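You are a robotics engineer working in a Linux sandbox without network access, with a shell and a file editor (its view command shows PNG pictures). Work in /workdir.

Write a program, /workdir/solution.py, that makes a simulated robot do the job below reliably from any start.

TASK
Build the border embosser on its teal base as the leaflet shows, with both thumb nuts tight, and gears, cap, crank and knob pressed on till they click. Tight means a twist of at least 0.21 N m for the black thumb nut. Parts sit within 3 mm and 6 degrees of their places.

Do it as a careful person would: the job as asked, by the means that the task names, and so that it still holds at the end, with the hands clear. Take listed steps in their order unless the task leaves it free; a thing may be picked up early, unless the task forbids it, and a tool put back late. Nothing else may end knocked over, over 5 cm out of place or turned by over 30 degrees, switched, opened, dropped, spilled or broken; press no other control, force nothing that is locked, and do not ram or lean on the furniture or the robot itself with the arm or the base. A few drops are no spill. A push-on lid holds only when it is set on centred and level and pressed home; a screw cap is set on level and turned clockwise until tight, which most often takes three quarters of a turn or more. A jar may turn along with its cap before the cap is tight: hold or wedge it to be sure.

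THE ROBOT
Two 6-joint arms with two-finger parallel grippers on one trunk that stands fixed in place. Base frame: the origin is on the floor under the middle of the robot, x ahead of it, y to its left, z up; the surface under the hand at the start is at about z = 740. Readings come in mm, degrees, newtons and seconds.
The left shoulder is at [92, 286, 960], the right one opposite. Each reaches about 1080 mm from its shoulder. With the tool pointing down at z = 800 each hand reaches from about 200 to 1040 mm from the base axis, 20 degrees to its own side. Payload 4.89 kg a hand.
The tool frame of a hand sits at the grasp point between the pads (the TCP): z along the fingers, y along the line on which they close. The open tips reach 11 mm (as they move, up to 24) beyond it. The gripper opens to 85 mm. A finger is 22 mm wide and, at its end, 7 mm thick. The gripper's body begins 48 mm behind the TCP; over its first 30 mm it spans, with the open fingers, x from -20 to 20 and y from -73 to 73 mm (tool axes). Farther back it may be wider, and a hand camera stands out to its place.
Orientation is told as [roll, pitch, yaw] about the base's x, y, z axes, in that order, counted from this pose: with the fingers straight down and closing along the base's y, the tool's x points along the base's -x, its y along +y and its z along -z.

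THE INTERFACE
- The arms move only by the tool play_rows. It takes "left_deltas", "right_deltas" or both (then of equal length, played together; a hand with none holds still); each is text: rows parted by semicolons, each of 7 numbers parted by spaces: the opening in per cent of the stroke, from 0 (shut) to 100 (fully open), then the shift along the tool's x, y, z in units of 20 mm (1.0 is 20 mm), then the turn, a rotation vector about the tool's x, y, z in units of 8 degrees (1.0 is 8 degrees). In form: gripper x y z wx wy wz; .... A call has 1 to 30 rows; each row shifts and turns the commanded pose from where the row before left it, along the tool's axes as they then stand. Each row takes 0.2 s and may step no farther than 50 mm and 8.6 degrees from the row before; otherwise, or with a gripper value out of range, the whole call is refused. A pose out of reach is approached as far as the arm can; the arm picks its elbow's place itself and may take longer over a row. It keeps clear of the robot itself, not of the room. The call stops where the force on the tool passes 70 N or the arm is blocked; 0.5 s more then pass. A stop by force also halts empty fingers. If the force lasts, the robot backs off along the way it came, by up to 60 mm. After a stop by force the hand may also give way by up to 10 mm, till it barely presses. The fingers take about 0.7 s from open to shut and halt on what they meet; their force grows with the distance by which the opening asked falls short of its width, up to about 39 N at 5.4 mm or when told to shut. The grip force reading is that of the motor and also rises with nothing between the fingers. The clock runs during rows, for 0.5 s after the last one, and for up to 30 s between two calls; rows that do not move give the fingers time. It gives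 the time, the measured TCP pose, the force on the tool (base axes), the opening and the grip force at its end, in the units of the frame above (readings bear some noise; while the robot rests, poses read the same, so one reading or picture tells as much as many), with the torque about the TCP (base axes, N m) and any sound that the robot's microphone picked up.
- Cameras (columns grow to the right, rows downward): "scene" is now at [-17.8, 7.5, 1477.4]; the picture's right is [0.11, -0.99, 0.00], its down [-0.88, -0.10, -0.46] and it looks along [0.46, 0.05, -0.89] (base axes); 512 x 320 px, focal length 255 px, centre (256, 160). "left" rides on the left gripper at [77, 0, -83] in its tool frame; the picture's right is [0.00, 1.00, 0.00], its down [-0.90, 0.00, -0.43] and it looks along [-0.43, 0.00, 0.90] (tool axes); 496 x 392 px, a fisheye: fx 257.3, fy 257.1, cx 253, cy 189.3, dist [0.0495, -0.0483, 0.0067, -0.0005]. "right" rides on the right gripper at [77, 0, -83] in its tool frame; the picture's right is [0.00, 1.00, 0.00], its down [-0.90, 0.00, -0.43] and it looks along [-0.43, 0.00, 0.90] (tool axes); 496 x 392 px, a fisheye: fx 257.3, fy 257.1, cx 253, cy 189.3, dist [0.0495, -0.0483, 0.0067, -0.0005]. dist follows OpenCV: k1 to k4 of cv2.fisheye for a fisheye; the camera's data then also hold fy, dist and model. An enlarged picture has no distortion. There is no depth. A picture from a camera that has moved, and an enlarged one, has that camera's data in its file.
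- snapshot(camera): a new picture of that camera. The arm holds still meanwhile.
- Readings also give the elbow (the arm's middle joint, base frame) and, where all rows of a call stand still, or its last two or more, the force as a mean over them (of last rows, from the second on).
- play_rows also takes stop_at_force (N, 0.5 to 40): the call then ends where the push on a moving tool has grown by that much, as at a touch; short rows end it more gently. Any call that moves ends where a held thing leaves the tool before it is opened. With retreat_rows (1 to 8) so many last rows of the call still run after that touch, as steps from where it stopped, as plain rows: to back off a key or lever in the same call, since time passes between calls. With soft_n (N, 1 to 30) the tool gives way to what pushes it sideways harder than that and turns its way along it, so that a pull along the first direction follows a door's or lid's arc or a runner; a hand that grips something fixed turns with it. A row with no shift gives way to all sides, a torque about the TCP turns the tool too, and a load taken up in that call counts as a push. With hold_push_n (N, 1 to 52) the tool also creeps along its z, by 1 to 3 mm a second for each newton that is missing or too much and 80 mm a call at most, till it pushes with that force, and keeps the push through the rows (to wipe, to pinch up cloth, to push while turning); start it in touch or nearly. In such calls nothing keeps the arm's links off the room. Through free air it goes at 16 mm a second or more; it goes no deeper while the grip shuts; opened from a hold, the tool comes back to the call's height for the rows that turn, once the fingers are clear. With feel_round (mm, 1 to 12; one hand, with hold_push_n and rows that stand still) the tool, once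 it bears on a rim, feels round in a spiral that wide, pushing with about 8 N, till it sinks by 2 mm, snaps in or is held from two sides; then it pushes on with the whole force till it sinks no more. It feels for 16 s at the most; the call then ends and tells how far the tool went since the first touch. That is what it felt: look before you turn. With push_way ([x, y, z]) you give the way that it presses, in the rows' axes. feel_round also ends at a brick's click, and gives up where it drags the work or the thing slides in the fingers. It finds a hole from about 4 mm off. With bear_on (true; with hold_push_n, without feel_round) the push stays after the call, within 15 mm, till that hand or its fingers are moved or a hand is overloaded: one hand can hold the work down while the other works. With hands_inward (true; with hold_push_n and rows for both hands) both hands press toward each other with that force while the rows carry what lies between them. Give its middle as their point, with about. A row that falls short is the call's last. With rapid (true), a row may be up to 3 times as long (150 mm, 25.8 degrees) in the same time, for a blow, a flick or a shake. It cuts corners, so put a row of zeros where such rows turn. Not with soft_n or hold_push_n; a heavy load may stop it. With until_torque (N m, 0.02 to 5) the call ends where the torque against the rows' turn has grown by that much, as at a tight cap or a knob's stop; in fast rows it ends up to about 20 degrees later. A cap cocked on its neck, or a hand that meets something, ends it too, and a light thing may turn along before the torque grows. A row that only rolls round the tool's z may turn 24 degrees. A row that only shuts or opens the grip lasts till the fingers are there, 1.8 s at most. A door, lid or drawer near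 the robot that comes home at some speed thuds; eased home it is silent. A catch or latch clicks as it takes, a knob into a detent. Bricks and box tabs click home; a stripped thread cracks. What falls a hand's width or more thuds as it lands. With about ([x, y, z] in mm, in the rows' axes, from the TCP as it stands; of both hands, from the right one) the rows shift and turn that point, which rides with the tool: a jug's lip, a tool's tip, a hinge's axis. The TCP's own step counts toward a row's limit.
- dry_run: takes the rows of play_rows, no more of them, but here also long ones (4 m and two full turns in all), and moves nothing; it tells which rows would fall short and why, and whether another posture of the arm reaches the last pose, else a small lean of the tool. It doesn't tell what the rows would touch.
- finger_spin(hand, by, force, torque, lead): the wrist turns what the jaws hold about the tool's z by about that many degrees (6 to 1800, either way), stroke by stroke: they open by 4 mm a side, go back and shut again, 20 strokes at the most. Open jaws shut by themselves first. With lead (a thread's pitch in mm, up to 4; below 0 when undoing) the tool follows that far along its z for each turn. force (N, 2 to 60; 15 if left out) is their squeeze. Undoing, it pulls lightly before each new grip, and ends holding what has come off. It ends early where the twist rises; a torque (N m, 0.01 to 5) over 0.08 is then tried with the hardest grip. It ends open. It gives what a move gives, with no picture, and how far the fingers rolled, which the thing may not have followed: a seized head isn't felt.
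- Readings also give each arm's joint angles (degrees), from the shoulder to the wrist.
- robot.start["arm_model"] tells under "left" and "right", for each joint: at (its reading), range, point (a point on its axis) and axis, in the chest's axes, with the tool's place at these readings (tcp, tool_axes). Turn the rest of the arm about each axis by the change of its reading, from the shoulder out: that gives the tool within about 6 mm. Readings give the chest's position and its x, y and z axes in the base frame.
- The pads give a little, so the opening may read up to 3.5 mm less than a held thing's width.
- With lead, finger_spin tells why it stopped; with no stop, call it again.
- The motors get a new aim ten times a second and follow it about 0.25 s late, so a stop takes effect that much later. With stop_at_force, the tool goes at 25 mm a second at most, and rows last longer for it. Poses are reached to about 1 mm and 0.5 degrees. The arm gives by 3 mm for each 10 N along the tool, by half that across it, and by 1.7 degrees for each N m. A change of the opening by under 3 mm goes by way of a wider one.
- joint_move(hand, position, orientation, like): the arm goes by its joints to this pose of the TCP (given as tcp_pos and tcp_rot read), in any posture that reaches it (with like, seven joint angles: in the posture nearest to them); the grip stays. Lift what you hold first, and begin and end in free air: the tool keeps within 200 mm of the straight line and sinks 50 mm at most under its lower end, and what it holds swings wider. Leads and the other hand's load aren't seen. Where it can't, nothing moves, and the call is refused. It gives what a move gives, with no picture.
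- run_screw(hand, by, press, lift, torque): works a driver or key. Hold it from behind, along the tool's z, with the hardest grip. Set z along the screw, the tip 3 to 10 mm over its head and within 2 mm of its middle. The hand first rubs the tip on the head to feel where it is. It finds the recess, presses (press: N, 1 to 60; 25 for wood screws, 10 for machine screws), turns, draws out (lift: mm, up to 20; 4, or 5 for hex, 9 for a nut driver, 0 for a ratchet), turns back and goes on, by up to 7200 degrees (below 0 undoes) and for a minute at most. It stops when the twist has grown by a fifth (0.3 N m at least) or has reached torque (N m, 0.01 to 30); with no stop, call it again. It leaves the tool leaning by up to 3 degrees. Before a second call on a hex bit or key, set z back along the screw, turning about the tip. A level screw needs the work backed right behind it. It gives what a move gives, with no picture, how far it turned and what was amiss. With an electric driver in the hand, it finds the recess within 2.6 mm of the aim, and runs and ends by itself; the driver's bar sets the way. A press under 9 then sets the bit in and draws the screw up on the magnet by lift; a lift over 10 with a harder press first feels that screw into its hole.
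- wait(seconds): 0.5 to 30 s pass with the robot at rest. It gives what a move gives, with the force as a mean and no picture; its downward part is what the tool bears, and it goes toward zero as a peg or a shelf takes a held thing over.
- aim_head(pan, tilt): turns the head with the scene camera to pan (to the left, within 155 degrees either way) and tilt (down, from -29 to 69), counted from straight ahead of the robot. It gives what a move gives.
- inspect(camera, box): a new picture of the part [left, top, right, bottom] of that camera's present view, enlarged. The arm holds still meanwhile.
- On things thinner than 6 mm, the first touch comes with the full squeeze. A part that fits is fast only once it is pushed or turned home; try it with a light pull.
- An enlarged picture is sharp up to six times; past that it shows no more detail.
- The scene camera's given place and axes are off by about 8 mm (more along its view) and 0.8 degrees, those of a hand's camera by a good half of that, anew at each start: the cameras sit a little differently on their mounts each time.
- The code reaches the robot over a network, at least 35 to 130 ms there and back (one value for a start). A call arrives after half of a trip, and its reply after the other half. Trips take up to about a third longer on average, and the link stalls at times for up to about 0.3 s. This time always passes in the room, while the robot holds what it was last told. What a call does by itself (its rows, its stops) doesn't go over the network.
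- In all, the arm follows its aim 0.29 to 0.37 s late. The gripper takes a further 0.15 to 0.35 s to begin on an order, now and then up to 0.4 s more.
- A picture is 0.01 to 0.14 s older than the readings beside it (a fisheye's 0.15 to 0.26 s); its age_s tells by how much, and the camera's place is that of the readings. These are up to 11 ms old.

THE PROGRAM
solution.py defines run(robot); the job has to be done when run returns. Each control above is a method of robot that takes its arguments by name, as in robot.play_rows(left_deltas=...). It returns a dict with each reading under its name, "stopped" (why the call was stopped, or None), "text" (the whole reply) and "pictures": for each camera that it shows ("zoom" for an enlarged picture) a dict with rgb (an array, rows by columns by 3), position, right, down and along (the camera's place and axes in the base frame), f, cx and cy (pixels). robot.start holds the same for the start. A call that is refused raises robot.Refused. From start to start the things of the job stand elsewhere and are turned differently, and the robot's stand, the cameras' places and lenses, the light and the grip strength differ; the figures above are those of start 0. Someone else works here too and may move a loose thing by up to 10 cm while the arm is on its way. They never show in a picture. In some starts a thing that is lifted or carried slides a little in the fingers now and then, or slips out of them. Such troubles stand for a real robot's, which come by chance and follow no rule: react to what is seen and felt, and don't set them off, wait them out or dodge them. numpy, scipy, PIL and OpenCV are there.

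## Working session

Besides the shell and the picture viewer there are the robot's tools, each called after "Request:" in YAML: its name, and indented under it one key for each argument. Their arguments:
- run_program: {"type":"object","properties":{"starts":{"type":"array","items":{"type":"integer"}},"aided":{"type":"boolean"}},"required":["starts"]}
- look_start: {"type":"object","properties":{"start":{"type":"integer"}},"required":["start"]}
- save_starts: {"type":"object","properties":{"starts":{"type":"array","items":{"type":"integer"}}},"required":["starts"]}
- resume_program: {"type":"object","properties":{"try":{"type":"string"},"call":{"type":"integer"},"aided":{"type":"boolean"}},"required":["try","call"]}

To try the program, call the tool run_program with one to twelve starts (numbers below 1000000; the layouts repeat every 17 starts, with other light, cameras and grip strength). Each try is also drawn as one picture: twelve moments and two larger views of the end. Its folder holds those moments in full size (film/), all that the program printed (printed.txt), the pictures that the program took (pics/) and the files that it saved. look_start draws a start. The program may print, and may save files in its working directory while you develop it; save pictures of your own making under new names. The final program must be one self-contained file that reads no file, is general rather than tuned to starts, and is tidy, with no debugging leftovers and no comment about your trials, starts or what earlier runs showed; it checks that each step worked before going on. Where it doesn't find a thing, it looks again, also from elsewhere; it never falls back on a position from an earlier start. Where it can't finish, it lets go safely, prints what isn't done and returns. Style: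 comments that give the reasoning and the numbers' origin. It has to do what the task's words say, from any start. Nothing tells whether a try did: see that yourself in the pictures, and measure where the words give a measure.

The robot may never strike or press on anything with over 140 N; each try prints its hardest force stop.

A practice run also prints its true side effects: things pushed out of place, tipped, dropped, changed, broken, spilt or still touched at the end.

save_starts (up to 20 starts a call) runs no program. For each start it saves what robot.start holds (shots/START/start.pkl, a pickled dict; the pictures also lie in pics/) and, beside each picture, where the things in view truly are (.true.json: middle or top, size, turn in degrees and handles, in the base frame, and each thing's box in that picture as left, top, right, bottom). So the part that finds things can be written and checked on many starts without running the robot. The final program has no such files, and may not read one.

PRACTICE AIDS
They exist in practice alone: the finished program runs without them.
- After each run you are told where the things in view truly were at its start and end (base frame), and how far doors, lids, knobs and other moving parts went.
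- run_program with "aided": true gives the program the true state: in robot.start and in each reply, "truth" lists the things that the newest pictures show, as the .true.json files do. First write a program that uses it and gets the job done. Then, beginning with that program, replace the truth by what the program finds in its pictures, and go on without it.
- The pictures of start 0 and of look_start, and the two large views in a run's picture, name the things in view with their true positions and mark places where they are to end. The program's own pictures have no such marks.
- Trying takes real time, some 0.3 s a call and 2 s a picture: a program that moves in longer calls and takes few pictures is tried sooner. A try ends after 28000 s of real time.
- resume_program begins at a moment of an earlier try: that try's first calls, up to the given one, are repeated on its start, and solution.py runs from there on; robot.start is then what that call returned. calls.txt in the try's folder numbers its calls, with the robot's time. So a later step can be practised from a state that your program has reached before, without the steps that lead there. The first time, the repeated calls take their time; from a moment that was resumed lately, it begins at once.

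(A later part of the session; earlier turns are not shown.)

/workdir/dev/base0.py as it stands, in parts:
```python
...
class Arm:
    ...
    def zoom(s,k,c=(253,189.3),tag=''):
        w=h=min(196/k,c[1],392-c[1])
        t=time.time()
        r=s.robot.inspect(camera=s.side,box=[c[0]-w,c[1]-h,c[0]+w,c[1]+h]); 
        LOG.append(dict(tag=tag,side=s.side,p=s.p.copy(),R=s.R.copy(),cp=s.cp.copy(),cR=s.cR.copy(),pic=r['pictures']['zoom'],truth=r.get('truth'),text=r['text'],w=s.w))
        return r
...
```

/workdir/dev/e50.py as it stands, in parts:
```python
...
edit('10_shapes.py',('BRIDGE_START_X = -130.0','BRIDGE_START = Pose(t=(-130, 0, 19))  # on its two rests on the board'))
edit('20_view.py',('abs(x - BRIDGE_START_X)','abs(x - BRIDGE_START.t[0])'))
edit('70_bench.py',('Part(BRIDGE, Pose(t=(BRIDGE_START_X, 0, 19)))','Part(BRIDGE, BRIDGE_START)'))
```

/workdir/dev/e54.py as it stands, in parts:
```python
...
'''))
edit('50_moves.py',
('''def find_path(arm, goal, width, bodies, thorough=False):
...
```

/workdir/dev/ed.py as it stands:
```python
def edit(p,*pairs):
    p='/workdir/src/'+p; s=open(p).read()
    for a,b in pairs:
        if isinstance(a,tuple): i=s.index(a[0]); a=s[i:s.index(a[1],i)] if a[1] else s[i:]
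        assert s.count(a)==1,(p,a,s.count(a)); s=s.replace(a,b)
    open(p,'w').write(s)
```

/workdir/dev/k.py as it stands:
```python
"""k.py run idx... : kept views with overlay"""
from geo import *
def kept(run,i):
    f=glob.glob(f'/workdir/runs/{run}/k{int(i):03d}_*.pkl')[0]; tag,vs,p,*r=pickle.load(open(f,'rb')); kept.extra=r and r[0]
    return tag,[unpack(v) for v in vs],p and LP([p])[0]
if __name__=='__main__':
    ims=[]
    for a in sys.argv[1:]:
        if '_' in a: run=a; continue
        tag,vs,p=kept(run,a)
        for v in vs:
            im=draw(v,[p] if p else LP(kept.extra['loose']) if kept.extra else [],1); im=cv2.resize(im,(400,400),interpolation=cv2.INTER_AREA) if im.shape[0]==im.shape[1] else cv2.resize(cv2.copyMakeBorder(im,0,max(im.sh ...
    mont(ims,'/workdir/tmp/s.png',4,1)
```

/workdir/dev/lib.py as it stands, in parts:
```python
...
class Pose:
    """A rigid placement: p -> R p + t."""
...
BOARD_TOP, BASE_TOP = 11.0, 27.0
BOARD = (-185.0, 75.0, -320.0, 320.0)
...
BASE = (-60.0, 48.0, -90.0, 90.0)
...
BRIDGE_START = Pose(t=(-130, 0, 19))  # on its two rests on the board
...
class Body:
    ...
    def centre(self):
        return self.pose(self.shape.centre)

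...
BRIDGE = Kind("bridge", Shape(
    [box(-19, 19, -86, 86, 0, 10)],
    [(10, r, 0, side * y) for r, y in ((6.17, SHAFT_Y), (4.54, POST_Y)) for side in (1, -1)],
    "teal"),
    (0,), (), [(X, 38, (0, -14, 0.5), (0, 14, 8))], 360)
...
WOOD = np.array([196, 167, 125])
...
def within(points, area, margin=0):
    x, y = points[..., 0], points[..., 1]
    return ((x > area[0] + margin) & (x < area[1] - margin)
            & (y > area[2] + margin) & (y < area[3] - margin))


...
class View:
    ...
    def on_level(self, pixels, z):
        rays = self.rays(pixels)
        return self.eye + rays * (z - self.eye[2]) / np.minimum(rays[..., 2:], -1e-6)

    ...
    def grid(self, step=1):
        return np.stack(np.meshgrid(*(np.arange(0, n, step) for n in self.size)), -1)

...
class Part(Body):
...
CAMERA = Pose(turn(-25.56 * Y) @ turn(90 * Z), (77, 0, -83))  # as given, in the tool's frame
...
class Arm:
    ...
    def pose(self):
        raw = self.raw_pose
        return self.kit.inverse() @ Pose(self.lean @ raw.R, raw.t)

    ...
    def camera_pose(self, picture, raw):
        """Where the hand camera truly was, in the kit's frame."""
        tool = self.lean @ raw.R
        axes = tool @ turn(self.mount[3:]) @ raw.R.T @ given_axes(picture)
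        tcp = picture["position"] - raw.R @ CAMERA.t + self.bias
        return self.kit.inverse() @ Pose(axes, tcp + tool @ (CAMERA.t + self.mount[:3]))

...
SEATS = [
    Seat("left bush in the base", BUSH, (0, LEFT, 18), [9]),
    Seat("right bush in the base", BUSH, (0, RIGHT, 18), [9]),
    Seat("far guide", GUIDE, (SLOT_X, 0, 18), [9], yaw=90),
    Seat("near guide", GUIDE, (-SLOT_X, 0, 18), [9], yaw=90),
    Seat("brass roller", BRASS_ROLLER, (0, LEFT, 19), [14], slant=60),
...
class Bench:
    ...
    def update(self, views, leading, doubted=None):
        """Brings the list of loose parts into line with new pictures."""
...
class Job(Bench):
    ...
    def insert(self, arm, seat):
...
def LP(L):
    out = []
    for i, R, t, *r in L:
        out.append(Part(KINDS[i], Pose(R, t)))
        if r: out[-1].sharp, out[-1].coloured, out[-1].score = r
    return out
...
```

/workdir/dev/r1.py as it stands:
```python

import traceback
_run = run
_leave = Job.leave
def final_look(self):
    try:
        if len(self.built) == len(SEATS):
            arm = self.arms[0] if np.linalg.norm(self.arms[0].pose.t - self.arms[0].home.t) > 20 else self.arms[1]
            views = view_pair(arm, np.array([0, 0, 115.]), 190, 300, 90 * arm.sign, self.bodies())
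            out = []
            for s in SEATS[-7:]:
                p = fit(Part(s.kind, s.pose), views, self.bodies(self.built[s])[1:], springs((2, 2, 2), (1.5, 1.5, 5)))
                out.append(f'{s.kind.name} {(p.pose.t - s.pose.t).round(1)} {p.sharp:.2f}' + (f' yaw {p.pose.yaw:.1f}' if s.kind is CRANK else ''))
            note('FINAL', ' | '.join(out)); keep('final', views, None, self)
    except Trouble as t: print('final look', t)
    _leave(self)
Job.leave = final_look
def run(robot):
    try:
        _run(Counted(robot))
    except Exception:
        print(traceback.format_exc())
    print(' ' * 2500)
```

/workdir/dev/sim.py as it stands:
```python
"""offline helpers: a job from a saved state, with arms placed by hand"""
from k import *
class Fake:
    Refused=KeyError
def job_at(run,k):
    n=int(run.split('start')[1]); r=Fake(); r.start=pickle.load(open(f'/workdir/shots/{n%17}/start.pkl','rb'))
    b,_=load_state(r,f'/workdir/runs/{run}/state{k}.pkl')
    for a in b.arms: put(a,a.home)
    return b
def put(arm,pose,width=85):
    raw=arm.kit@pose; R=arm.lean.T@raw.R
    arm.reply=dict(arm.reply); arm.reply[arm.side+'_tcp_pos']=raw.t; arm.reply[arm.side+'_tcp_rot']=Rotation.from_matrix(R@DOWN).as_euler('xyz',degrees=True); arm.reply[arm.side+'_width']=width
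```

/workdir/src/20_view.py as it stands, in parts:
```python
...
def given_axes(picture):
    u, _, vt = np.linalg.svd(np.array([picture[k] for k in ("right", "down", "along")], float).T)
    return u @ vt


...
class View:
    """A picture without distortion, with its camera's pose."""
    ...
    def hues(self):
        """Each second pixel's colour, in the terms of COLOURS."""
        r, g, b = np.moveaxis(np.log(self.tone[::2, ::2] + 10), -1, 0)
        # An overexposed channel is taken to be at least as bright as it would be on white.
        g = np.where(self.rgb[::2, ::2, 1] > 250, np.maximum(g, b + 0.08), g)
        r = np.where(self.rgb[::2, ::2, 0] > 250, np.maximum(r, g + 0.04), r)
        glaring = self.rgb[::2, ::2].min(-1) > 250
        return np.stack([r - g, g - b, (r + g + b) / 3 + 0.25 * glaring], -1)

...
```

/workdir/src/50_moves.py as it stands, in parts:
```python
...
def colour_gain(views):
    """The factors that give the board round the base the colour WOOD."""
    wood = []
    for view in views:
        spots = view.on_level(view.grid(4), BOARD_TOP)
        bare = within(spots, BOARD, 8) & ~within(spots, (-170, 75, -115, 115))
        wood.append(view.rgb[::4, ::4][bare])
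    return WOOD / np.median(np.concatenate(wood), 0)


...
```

View /workdir/tmp/s.png

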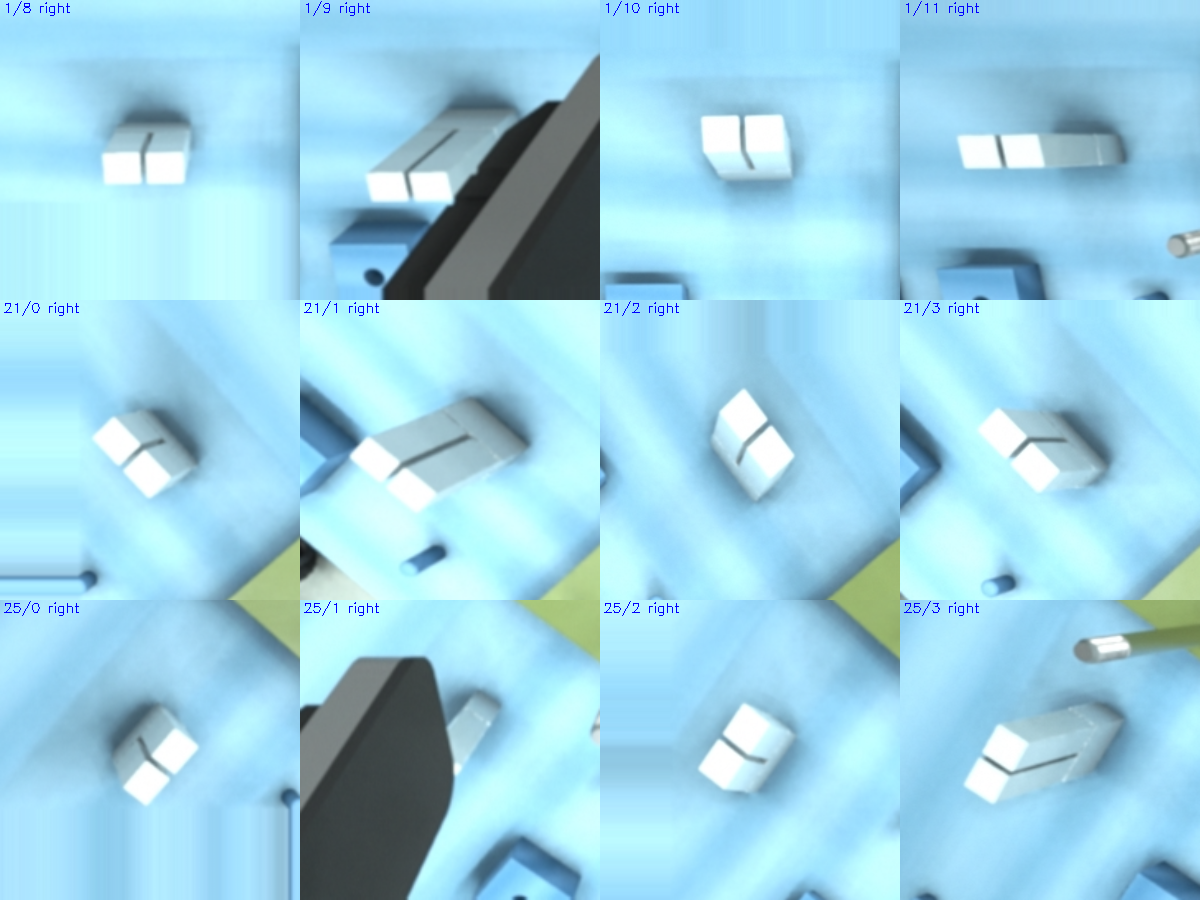

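```bash
cd /workdir/dev && export OMP_NUM_THREADS=1 && cat > t76.py <<'EOF'
from sim import *
def woodpx(views):
    wood = []
    for view in views:
        spots = view.on_level(view.grid(4), BOARD_TOP)
        bare = within(spots, BOARD, 8) & ~within(spots, (-170, 75, -115, 115))
        wood.append(view.rgb[::4, ::4][bare])
    return np.concatenate(wood)
def new(wood):
    usual = np.median(wood, 0)
    sound = np.median(wood[(wood[:,0] > 0.85 * usual[0]) & (wood[:,0] < 250)], 0)
    return WOOD / sound * sound[2] / usual[2]
for d in sorted(glob.glob('/workdir/runs/03[015]_*')+glob.glob('/workdir/runs/02[78]_*')):
    run=os.path.basename(d)
    if not glob.glob(d+'/k001_*'): continue
    tag,vs,_=kept(run,1); out=[]
    for side in ('left','right'):
        w=woodpx([v for v in vs if v.side==side]); old=WOOD/np.median(w,0); n=new(w)
        teal=[]
        for v in vs:
            if v.side==side:
                sp=v.on_level(v.grid(4),BASE_TOP); teal.append(v.rgb[::4,::4][within(sp,BASE,5)])
        t=np.median(np.concatenate(teal),0)
        h=lambda g:'%.2f %.2f %.2f'%(lambda l:(l[0]-l[1],l[1]-l[2],l.mean()))(np.log(t*g+10))
        out.append(f'{side[0]} clip {100*(w[:,0]>250).mean():2.0f}% old {old.round(2)} new {n.round(2)} teal {h(old)} > {h(n)}')
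    print(run[-9:],' | '.join(out))
EOF
python3 t76.py
```

```text
_start117 l clip  0% old [1.03 1.01 1.01] new [1.03 1.02 1.01] teal -0.39 0.11 4.91 > -0.39 0.12 4.91 | r clip  0% old [1.11 1.08 1.08] new [1.12 1.08 1.08] teal -0.42 0.11 4.88 > -0.41 0.11 4.88
_start118 l clip  0% old [0.99 0.97 0.98] new [1.01 0.98 0.98] teal -0.39 0.12 4.89 > -0.38 0.13 4.90 | r clip  0% old [1.1  1.14 1.26] new [1.12 1.15 1.26] teal -0.43 0.11 4.92 > -0.42 0.12 4.93
_start120 l clip  0% old [0.94 0.96 0.99] new [0.95 0.97 0.99] teal -0.37 0.11 4.88 > -0.37 0.11 4.89 | r clip  2% old [0.94 0.95 0.99] new [0.94 0.95 0.99] teal -0.38 0.12 4.94 > -0.38 0.12 4.95
_start121 l clip  0% old [0.98 0.93 0.9 ] new [0.98 0.93 0.9 ] teal -0.37 0.15 4.88 > -0.37 0.15 4.88 | r clip  1% old [0.93 0.87 0.81] new [0.94 0.87 0.81] teal -0.41 0.13 4.92 > -0.40 0.12 4.92
_start122 l clip 12% old [0.83 0.85 0.89] new [0.84 0.85 0.89] teal -0.37 0.11 4.91 > -0.37 0.11 4.91 | r clip  0% old [1.02 1.03 1.1 ] new [1.03 1.04 1.1 ] teal -0.38 0.10 4.95 > -0.38 0.11 4.96
_start123 l clip  0% old [1.01 0.99 1.02] new [1.01 0.99 1.02] teal -0.43 0.12 4.90 > -0.43 0.12 4.90 | r clip  0% old [1.23 1.25 1.33] new [1.24 1.26 1.33] teal -0.38 0.10 4.94 > -0.37 0.10 4.94
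_start130 l clip  0% old [0.98 0.97 0.98] new [0.99 0.97 0.98] teal -0.38 0.11 4.91 > -0.38 0.12 4.91 | r clip  0% old [1.22 1.18 1.19] new [1.23 1.18 1.19] teal -0.41 0.10 4.89 > -0.41 0.11 4.90
_start131 l clip  0% old [1.04 1.04 1.07] new [1.05 1.05 1.07] teal -0.39 0.11 4.89 > -0.39 0.11 4.90 | r clip  1% old [1.02 1.01 1.04] new [1.03 1.02 1.04] teal -0.42 0.10 4.93 > -0.42 0.11 4.94
_start124 l clip  0% old [1.03 1.11 1.15] new [1.03 1.11 1.15] teal -0.39 0.12 4.95 > -0.39 0.12 4.95 | r clip  0% old [1.13 1.14 1.11] new [1.14 1.15 1.11] teal -0.41 0.10 4.96 > -0.40 0.11 4.97
_start125 l clip  0% old [0.96 0.92 0.9 ] new [0.96 0.92 0.9 ] teal -0.38 0.12 4.91 > -0.38 0.13 4.92 | r clip  0% old [1.05 0.99 0.98] new [1.06 0.99 0.98] teal -0.39 0.11 4.94 > -0.38 0.11 4.94
_start126 l clip 79% old [0.77 0.69 0.66] new [0.7  0.68 0.66] teal -0.31 0.12 4.90 > -0.37 0.10 4.87 | r clip  0% old [1.18 1.09 1.09] new [1.19 1.1  1.09] teal -0.43 0.11 4.87 > -0.42 0.12 4.88
_start127 l clip  3% old [0.89 0.88 0.87] new [0.9  0.89 0.87] teal -0.39 0.12 4.92 > -0.39 0.12 4.92 | r clip  2% old [0.92 0.91 0.91] new [0.93 0.92 0.91] teal -0.39 0.12 4.88 > -0.39 0.12 4.88
_start129 l clip  0% old [0.97 0.98 0.99] new [0.98 0.99 0.99] teal -0.43 0.11 4.81 > -0.43 0.12 4.81 | r clip  0% old [1.08 1.04 1.03] new [1.09 1.05 1.03] teal -0.36 0.10 4.94 > -0.36 0.10 4.94
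_start132 l clip  0% old [1.03 1.02 1.08] new [1.04 1.03 1.08] teal -0.37 0.10 4.90 > -0.37 0.11 4.91 | r clip  0% old [1.2  1.19 1.26] new [1.2  1.2  1.26] teal -0.43 0.10 4.86 > -0.43 0.10 4.86
_start133 l clip  0% old [1.07 1.06 1.08] new [1.09 1.07 1.08] teal -0.37 0.11 4.88 > -0.37 0.12 4.89 | r clip  0% old [1.09 1.09 1.16] new [1.11 1.11 1.16] teal -0.41 0.09 4.99 > -0.41 0.11 5.00
_start128 l clip  0% old [0.91 0.9  0.92] new [0.91 0.9  0.92] teal -0.37 0.12 4.88 > -0.37 0.12 4.88 | r clip  3% old [0.91 0.94 0.98] new [0.92 0.94 0.98] teal -0.40 0.11 4.91 > -0.39 0.11 4.92
_start134 l clip  0% old [1.08 1.02 0.96] new [1.1  1.04 0.96] teal -0.40 0.11 4.90 > -0.40 0.12 4.90 | r clip  0% old [1.33 1.28 1.24] new [1.35 1.29 1.24] teal -0.44 0.11 4.89 > -0.44 0.12 4.90
_start135 l clip  0% old [1.14 1.08 1.1 ] new [1.16 1.09 1.1 ] teal -0.38 0.12 4.92 > -0.38 0.13 4.93 | r clip  0% old [1.17 1.16 1.19] new [1.19 1.17 1.19] teal -0.43 0.10 4.94 > -0.43 0.11 4.95
_start136 l clip  1% old [0.95 0.98 1.  ] new [0.96 0.99 1.  ] teal -0.38 0.12 4.82 > -0.38 0.12 4.82 | r clip  0% old [1.02 1.01 1.01] new [1.03 1.02 1.01] teal -0.40 0.11 4.88 > -0.40 0.12 4.88
_start137 l clip  0% old [0.95 1.01 1.04] new [0.96 1.02 1.04] teal -0.39 0.11 4.84 > -0.39 0.12 4.85 | r clip  0% old [1.08 1.05 1.02] new [1.08 1.05 1.02] teal -0.38 0.12 4.92 > -0.38 0.12 4.92
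_start138 l clip  0% old [1.02 1.01 1.01] new [1.03 1.01 1.01] teal -0.40 0.10 4.93 > -0.40 0.11 4.93 | r clip  0% old [1.14 1.2  1.26] new [1.14 1.2  1.26] teal -0.43 0.11 4.91 > -0.43 0.11 4.91
_start139 l clip  0% old [0.96 1.04 1.12] new [0.98 1.05 1.12] teal -0.40 0.10 4.89 > -0.40 0.12 4.90 | r clip  0% old [1.26 1.27 1.33] new [1.29 1.29 1.33] teal -0.42 0.10 4.97 > -0.41 0.11 4.98
_start140 l clip  0% old [1.1  1.06 1.04] new [1.09 1.05 1.04] teal -0.44 0.13 4.87 > -0.43 0.12 4.86 | r clip  0% old [1.06 1.09 1.13] new [1.08 1.11 1.13] teal -0.38 0.11 5.01 > -0.38 0.12 5.02
_start135 l clip  0% old [1.15 1.08 1.1 ] new [1.16 1.09 1.1 ] teal -0.38 0.12 4.92 > -0.38 0.13 4.93 | r clip  0% old [1.18 1.16 1.19] new [1.19 1.17 1.19] teal -0.43 0.11 4.94 > -0.43 0.11 4.95
_start141 l clip  0% old [1.14 1.13 1.18] new [1.15 1.14 1.18] teal -0.43 0.11 4.91 > -0.43 0.12 4.92 | r clip  0% old [1.07 1.06 1.13] new [1.08 1.07 1.13] teal -0.42 0.10 4.97 > -0.42 0.11 4.98
_start142 l clip  0% old [1.02 1.03 1.1 ] new [1.02 1.03 1.1 ] teal -0.40 0.11 4.86 > -0.40 0.11 4.86 | r clip  0% old [0.96 1.04 1.16] new [0.97 1.04 1.16] teal -0.42 0.11 4.91 > -0.41 0.11 4.92
_start143 l clip  3% old [0.88 0.87 0.9 ] new [0.88 0.88 0.9 ] teal -0.37 0.11 4.86 > -0.37 0.11 4.86 | r clip  1% old [0.96 0.97 1.02] new [0.97 0.98 1.02] teal -0.41 0.10 4.93 > -0.41 0.11 4.93
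_start144 l clip  1% old [1.02 1.03 1.05] new [1.02 1.04 1.05] teal -0.41 0.10 4.95 > -0.41 0.11 4.96 | r clip  6% old [0.88 0.84 0.83] new [0.88 0.85 0.83] teal -0.41 0.12 4.88 > -0.41 0.12 4.89
_start145 l clip  0% old [0.99 1.06 1.11] new [1.   1.06 1.11] teal -0.41 0.11 4.86 > -0.41 0.11 4.86 | r clip  0% old [1.05 1.   0.99] new [1.05 1.   0.99] teal -0.40 0.11 4.90 > -0.40 0.11 4.90
_start147 l clip  2% old [0.89 0.94 1.02] new [0.9  0.94 1.02] teal -0.39 0.11 4.94 > -0.39 0.12 4.94 | r clip  0% old [1.05 1.04 1.1 ] new [1.06 1.05 1.1 ] teal -0.40 0.10 4.94 > -0.40 0.12 4.94
start1008 l clip  5% old [0.88 0.85 0.84] new [0.88 0.86 0.84] teal -0.39 0.12 4.89 > -0.38 0.12 4.89 | r clip  0% old [1.03 1.01 1.01] new [1.04 1.02 1.01] teal -0.42 0.11 4.94 > -0.41 0.11 4.95
start1012 l clip 33% old [0.81 0.87 0.91] new [0.81 0.86 0.91] teal -0.37 0.12 4.88 > -0.37 0.11 4.88 | r clip  0% old [0.94 1.   1.06] new [0.95 1.   1.06] teal -0.40 0.12 4.93 > -0.40 0.12 4.94
start1020 l clip  0% old [0.93 0.91 0.91] new [0.94 0.91 0.91] teal -0.39 0.11 4.91 > -0.39 0.12 4.91 | r clip 55% old [0.77 0.76 0.79] new [0.76 0.74 0.79] teal -0.38 0.11 4.90 > -0.39 0.09 4.89
_start145 l clip  0% old [0.99 1.05 1.11] new [1.01 1.06 1.11] teal -0.41 0.11 4.86 > -0.41 0.13 4.87 | r clip  0% old [1.05 1.   0.99] new [1.06 1.01 0.99] teal -0.39 0.11 4.90 > -0.39 0.11 4.91
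_start146 l clip  0% old [1.17 1.18 1.23] new [1.18 1.19 1.23] teal -0.40 0.10 4.92 > -0.40 0.11 4.92 | r clip  0% old [1.05 1.06 1.16] new [1.07 1.08 1.16] teal -0.37 0.09 4.99 > -0.37 0.11 5.00
_start148 l clip  0% old [1.13 1.08 1.15] new [1.15 1.1  1.15] teal -0.42 0.11 4.88 > -0.42 0.12 4.88 | r clip  0% old [1.18 1.15 1.23] new [1.19 1.16 1.23] teal -0.42 0.10 4.92 > -0.42 0.11 4.92
_start149 l clip  0% old [0.95 0.91 0.89] new [0.96 0.92 0.89] teal -0.36 0.12 4.90 > -0.36 0.13 4.91 | r clip  0% old [0.92 0.87 0.83] new [0.93 0.88 0.83] teal -0.40 0.12 4.93 > -0.40 0.12 4.94
_start150 l clip  0% old [0.99 1.01 1.03] new [1.01 1.02 1.03] teal -0.39 0.12 4.84 > -0.39 0.12 4.85 | r clip  0% old [1.26 1.27 1.36] new [1.28 1.29 1.36] teal -0.42 0.09 4.99 > -0.43 0.11 5.00
```

```bash
cd /workdir && export OMP_NUM_THREADS=1 && cat > tmp/e.py <<'EOF'
import sys; sys.path.insert(0,'/workdir/dev')
from ed import edit
edit('50_moves.py',
('''    return WOOD / np.median(np.concatenate(wood), 0)
''','''    wood = np.concatenate(wood)
    usual = np.median(wood, 0)
    # Red is the first to be overexposed and blue the last, so the hue is taken where red is not.
    sound = wood[(wood[:, 0] > 0.85 * usual[0]) & (wood[:, 0] < 250)]
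    hue = np.median(sound, 0) if len(sound) > 50 else usual
    return WOOD / hue * hue[2] / usual[2]
'''))
edit('20_view.py',
('''        # An overexposed channel is taken to be at least as bright as it would be on white.
''','''        # An overexposed channel is taken to be at least as bright as it would be on white; red,
        # on what is yellower than that, at least as bright as on wood.
'''),
('''np.maximum(r, g + 0.04), r)
''','''
                     np.maximum(r, g + np.clip((g - b) / 2, 0.04, 0.15)), r)
'''))
EOF
python3 tmp/e.py && sed -i 's/250, $/250,/' src/20_view.py && ./build.sh dev/r1.py && sed -n '/def hues/,/return np.stack/p' src/20_view.py && cat > dev/t77.py <<'EOF'
from sim import *
import json, lib
lib.keep=lambda *a,**k:None
def load(f):
    p=json.load(open(f)); p['rgb']=cv2.imread(f[:-4]+'png')[...,::-1]; p['position']=np.array(p['position']); return p
run=sys.argv[1]; b=job_at(run,0); fs=sorted(glob.glob(f'/workdir/runs/{run}/pics/*zoom.json')); gains={}
for arm,sl in zip(b.arms,(fs[:7],fs[15:22])):
    vs=[]
    for f in sl:
        p=load(f); Rr=given_axes(p)@CAMERA.R.T; raw=Pose(Rr,p['position']-Rr@CAMERA.t); vs.append(View(p,arm.camera_pose(p,raw)))
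    gains[arm.side]=colour_gain(vs); print(arm.side,arm.gain,gains[arm.side])
for k in sys.argv[2:]:
    tag,vs,_=kept(run,k); e=kept.extra; t0=time.process_time(); new=[]
    for v in vs:
        w=View(v.picture,v.pose,gains[v.side],v.blockers); new.append(w)
    b.loose=[Part(BRIDGE,BRIDGE_START)] if k=='1' else LP(e['loose']); b.built=dict(zip(SEATS,LP(e['built'])))
    b.update(new,[new[i] for i in e['leading']])
    f=lambda L:[(p.kind.name[:6],*p.centre[:2].round().astype(int).tolist(),round(p.pose.tilt),round(float(p.sharp),2),round(float(p.coloured),2)) for p in sorted(L,key=lambda p:(p.kind.name,p.centre[1]))]
    print(k,'%.0fs'%(time.process_time()-t0),len(b.loose),f(b.loose)); 
    if k=='1': print('   was',len(e['loose']),f(LP(e['loose'])),flush=True)
EOF
cd dev && (python3 t77.py 035_start1020 1 21 25 > ../tmp/a.txt 2>&1 & (python3 t77.py 028_start126 1; python3 t77.py 035_start1012 1) > ../tmp/b.txt 2>&1; wait); cat ../tmp/a.txt ../tmp/b.txt | tr -d "'"
```

```text
    def hues(self):
        """Each second pixel's colour, in the terms of COLOURS."""
        r, g, b = np.moveaxis(np.log(self.tone[::2, ::2] + 10), -1, 0)
        # An overexposed channel is taken to be at least as bright as it would be on white; red,
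        # on what is yellower than that, at least as bright as on wood.
        g = np.where(self.rgb[::2, ::2, 1] > 250, np.maximum(g, b + 0.08), g)
        r = np.where(self.rgb[::2, ::2, 0] > 250,
                     np.maximum(r, g + np.clip((g - b) / 2, 0.04, 0.15)), r)
        glaring = self.rgb[::2, ::2].min(-1) > 250
        return np.stack([r - g, g - b, (r + g + b) / 3 + 0.25 * glaring], -1)
left [0.92 0.89 0.89] [0.92 0.89 0.89]
right [0.77 0.68 0.71] [0.69 0.67 0.71]
1 68s 18 [(black , 104, 85, 90, 0.84, 0.99), (brass , -61, 335, 0, 0.8, 0.91), (bridge, -130, 0, 0, 0.0, 0.0), (bush, -230, -239, 0, 0.73, 0.93), (bush, -176, -139, 0, 0.77, 0.9), (bush, -216, -21, 0, 0.71, 0.94), (bush, 82, 325, 0, 0.81, 0.89), (cap, -219, 102, 0, 0.84, 0.99), (crank, -57, -339, 7, 0.56, 1.0), (guide, -29, -155, 1, 0.69, 0.97), (guide, 9, 370, 0, 0.75, 0.99), (knob, -104, 164, 0, 0.93, 0.95), (orange, 1, -305, 0, 0.82, 0.87), (spacer, -176, -33, 0, 0.72, 0.99), (spacer, 89, 215, 0, 0.84, 1.0), (thumb , 88, -179, 90, 0.63, 0.99), (thumb , -221, 265, 0, 0.82, 1.0), (yellow, -169, 152, 0, 0.89, 0.94)]
   was 17 [(black , 104, 85, 90, 0.84, 0.99), (brass , -61, 335, 0, 0.8, 0.91), (bridge, -130, 0, 0, 0.0, 0.0), (bush, -230, -239, 0, 0.72, 0.92), (bush, -176, -139, 0, 0.77, 0.9), (bush, -216, -21, 0, 0.7, 0.94), (bush, 82, 325, 0, 0.81, 0.89), (cap, -219, 102, 0, 0.84, 0.99), (crank, -57, -339, 7, 0.57, 1.0), (guide, 9, 370, 0, 0.75, 0.99), (knob, -104, 164, 0, 0.93, 0.96), (orange, 1, -305, 0, 0.81, 0.9), (spacer, -176, -33, 0, 0.71, 0.99), (spacer, 89, 215, 0, 0.84, 1.0), (thumb , 88, -179, 90, 0.64, 0.96), (thumb , -221, 265, 0, 0.81, 1.0), (yellow, -169, 152, 0, 0.89, 0.94)]
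21 25s 16 [(black , 104, 85, 90, 0.81, 0.99), (brass , -61, 335, 0, 0.81, 0.89), (bridge, -130, 0, 0, 0.91, 0.95), (bush, -230, -239, 0, 0.79, 0.93), (bush, -216, -19, 14, 0.76, 0.98), (cap, -219, 101, 0, 0.85, 0.99), (crank, -58, -340, 6, 0.55, 1.0), (crank, -155, -55, 2, 0.53, 0.99), (guide, -30, -155, 0, 0.6, 0.99), (knob, -104, 164, 0, 0.93, 0.93), (orange, 2, -305, 0, 0.8, 0.7), (spacer, -175, -33, 0, 0.72, 0.99), (spacer, 90, 215, 0, 0.86, 1.0), (thumb , 88, -179, 90, 0.65, 0.97), (thumb , -221, 265, 0, 0.82, 1.0), (yellow, -169, 152, 0, 0.88, 0.94)]
25 29s 15 [(black , 104, 86, 90, 0.82, 0.99), (brass , -61, 335, 0, 0.79, 0.89), (bridge, -129, 0, 2, 0.84, 0.96), (bush, -230, -239, 0, 0.8, 0.96), (bush, -215, -21, 0, 0.76, 0.96), (cap, -219, 102, 0, 0.81, 0.99), (crank, -58, -340, 5, 0.63, 1.0), (guide, -30, -155, 0, 0.59, 0.98), (knob, -104, 164, 0, 0.89, 0.92), (orange, 2, -305, 0, 0.8, 0.82), (spacer, -175, -33, 0, 0.73, 0.99), (spacer, 89, 215, 0, 0.84, 1.0), (thumb , 88, -179, 90, 0.73, 1.0), (thumb , -221, 265, 0, 0.85, 1.0), (yellow, -169, 152, 0, 0.89, 0.93)]
left [0.77 0.71 0.69] [0.72 0.69 0.69]
right [1.13 1.04 1.02] [1.13 1.04 1.02]
1 112s 18 [(black , -226, -223, 0, 0.78, 0.99), (brass , 19, 124, 0, 0.78, 0.96), (bridge, -130, 0, 0, 0.0, 0.0), (bush, -71, -354, 0, 0.81, 0.88), (bush, -226, 6, 0, 0.72, 0.93), (bush, -204, 88, 0, 0.69, 0.93), (bush, 84, 265, 63, 0.74, 0.92), (cap, -22, 235, 0, 0.77, 0.88), (crank, -16, -250, 20, 0.58, 1.0), (guide, -224, -28, 90, 0.74, 0.97), (guide, -63, 350, 1, 0.57, 0.96), (knob, 71, 358, 1, 0.87, 0.91), (orange, -224, -129, 0, 0.83, 0.84), (spacer, 73, -164, 0, 0.83, 0.99), (spacer, -98, 294, 1, 0.76, 0.99), (thumb , 85, 49, 19, 0.85, 0.92), (thumb , -203, 188, 90, 0.69, 0.98), (yellow, -142, 357, 0, 0.78, 0.87)]
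   was 18 [(black , -226, -223, 0, 0.78, 0.99), (brass , 19, 124, 0, 0.79, 0.95), (bridge, -130, 0, 0, 0.0, 0.0), (bush, -71, -354, 0, 0.81, 0.88), (bush, -226, 6, 0, 0.73, 0.93), (bush, -204, 88, 0, 0.69, 0.93), (bush, 84, 265, 63, 0.75, 0.96), (cap, -22, 235, 0, 0.77, 0.77), (crank, -16, -250, 20, 0.58, 1.0), (guide, -224, -28, 90, 0.74, 0.97), (guide, -63, 351, 1, 0.58, 0.98), (knob, 71, 358, 1, 0.87, 0.93), (orange, -224, -129, 0, 0.83, 0.83), (spacer, 73, -164, 0, 0.83, 0.99), (spacer, -98, 294, 1, 0.76, 0.99), (thumb , 85, 49, 19, 0.85, 0.88), (thumb , -203, 188, 90, 0.69, 0.97), (yellow, -142, 357, 0, 0.79, 0.87)]
left [0.81 0.86 0.91] [0.8  0.85 0.91]
right [0.91 0.97 1.02] [0.93 0.97 1.02]
1 67s 18 [(black , 87, 79, 0, 0.85, 0.94), (brass , -199, 278, 0, 0.79, 0.84), (bridge, -130, 0, 0, 0.0, 0.0), (bush, 63, -270, 1, 0.83, 0.91), (bush, -60, -201, 0, 0.76, 0.91), (bush, -230, -147, 0, 0.79, 0.94), (bush, -177, 14, 0, 0.78, 0.93), (cap, -83, 296, 0, 0.81, 0.77), (crank, 26, -372, 20, 0.65, 0.99), (guide, -92, -281, 0, 0.76, 0.96), (guide, -97, 208, 0, 0.73, 0.98), (knob, 44, 314, 0, 0.79, 0.94), (orange, -210, 68, 0, 0.93, 0.8), (spacer, 104, -240, 90, 0.74, 1.0), (spacer, 100, 171, 67, 0.8, 1.0), (thumb , -16, 153, 0, 0.86, 0.82), (thumb , -206, 202, 0, 0.82, 1.0), (yellow, 11, 371, 0, 0.86, 0.86)]
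   was 18 [(black , 87, 79, 0, 0.85, 0.94), (brass , -199, 278, 0, 0.79, 0.85), (bridge, -130, 0, 0, 0.0, 0.0), (bush, 63, -270, 0, 0.83, 0.92), (bush, -60, -201, 0, 0.76, 0.91), (bush, -230, -147, 0, 0.8, 0.95), (bush, -177, 14, 0, 0.78, 0.93), (cap, -83, 296, 0, 0.81, 0.73), (crank, 26, -372, 20, 0.65, 0.99), (guide, -92, -281, 0, 0.77, 0.96), (guide, -97, 208, 0, 0.73, 0.97), (knob, 44, 314, 0, 0.79, 0.94), (orange, -210, 68, 0, 0.93, 0.8), (spacer, 104, -240, 90, 0.74, 1.0), (spacer, 100, 171, 66, 0.81, 1.0), (thumb , -16, 153, 0, 0.86, 0.8), (thumb , -206, 202, 0, 0.82, 1.0), (yellow, 11, 371, 0, 0.86, 0.87)]
```

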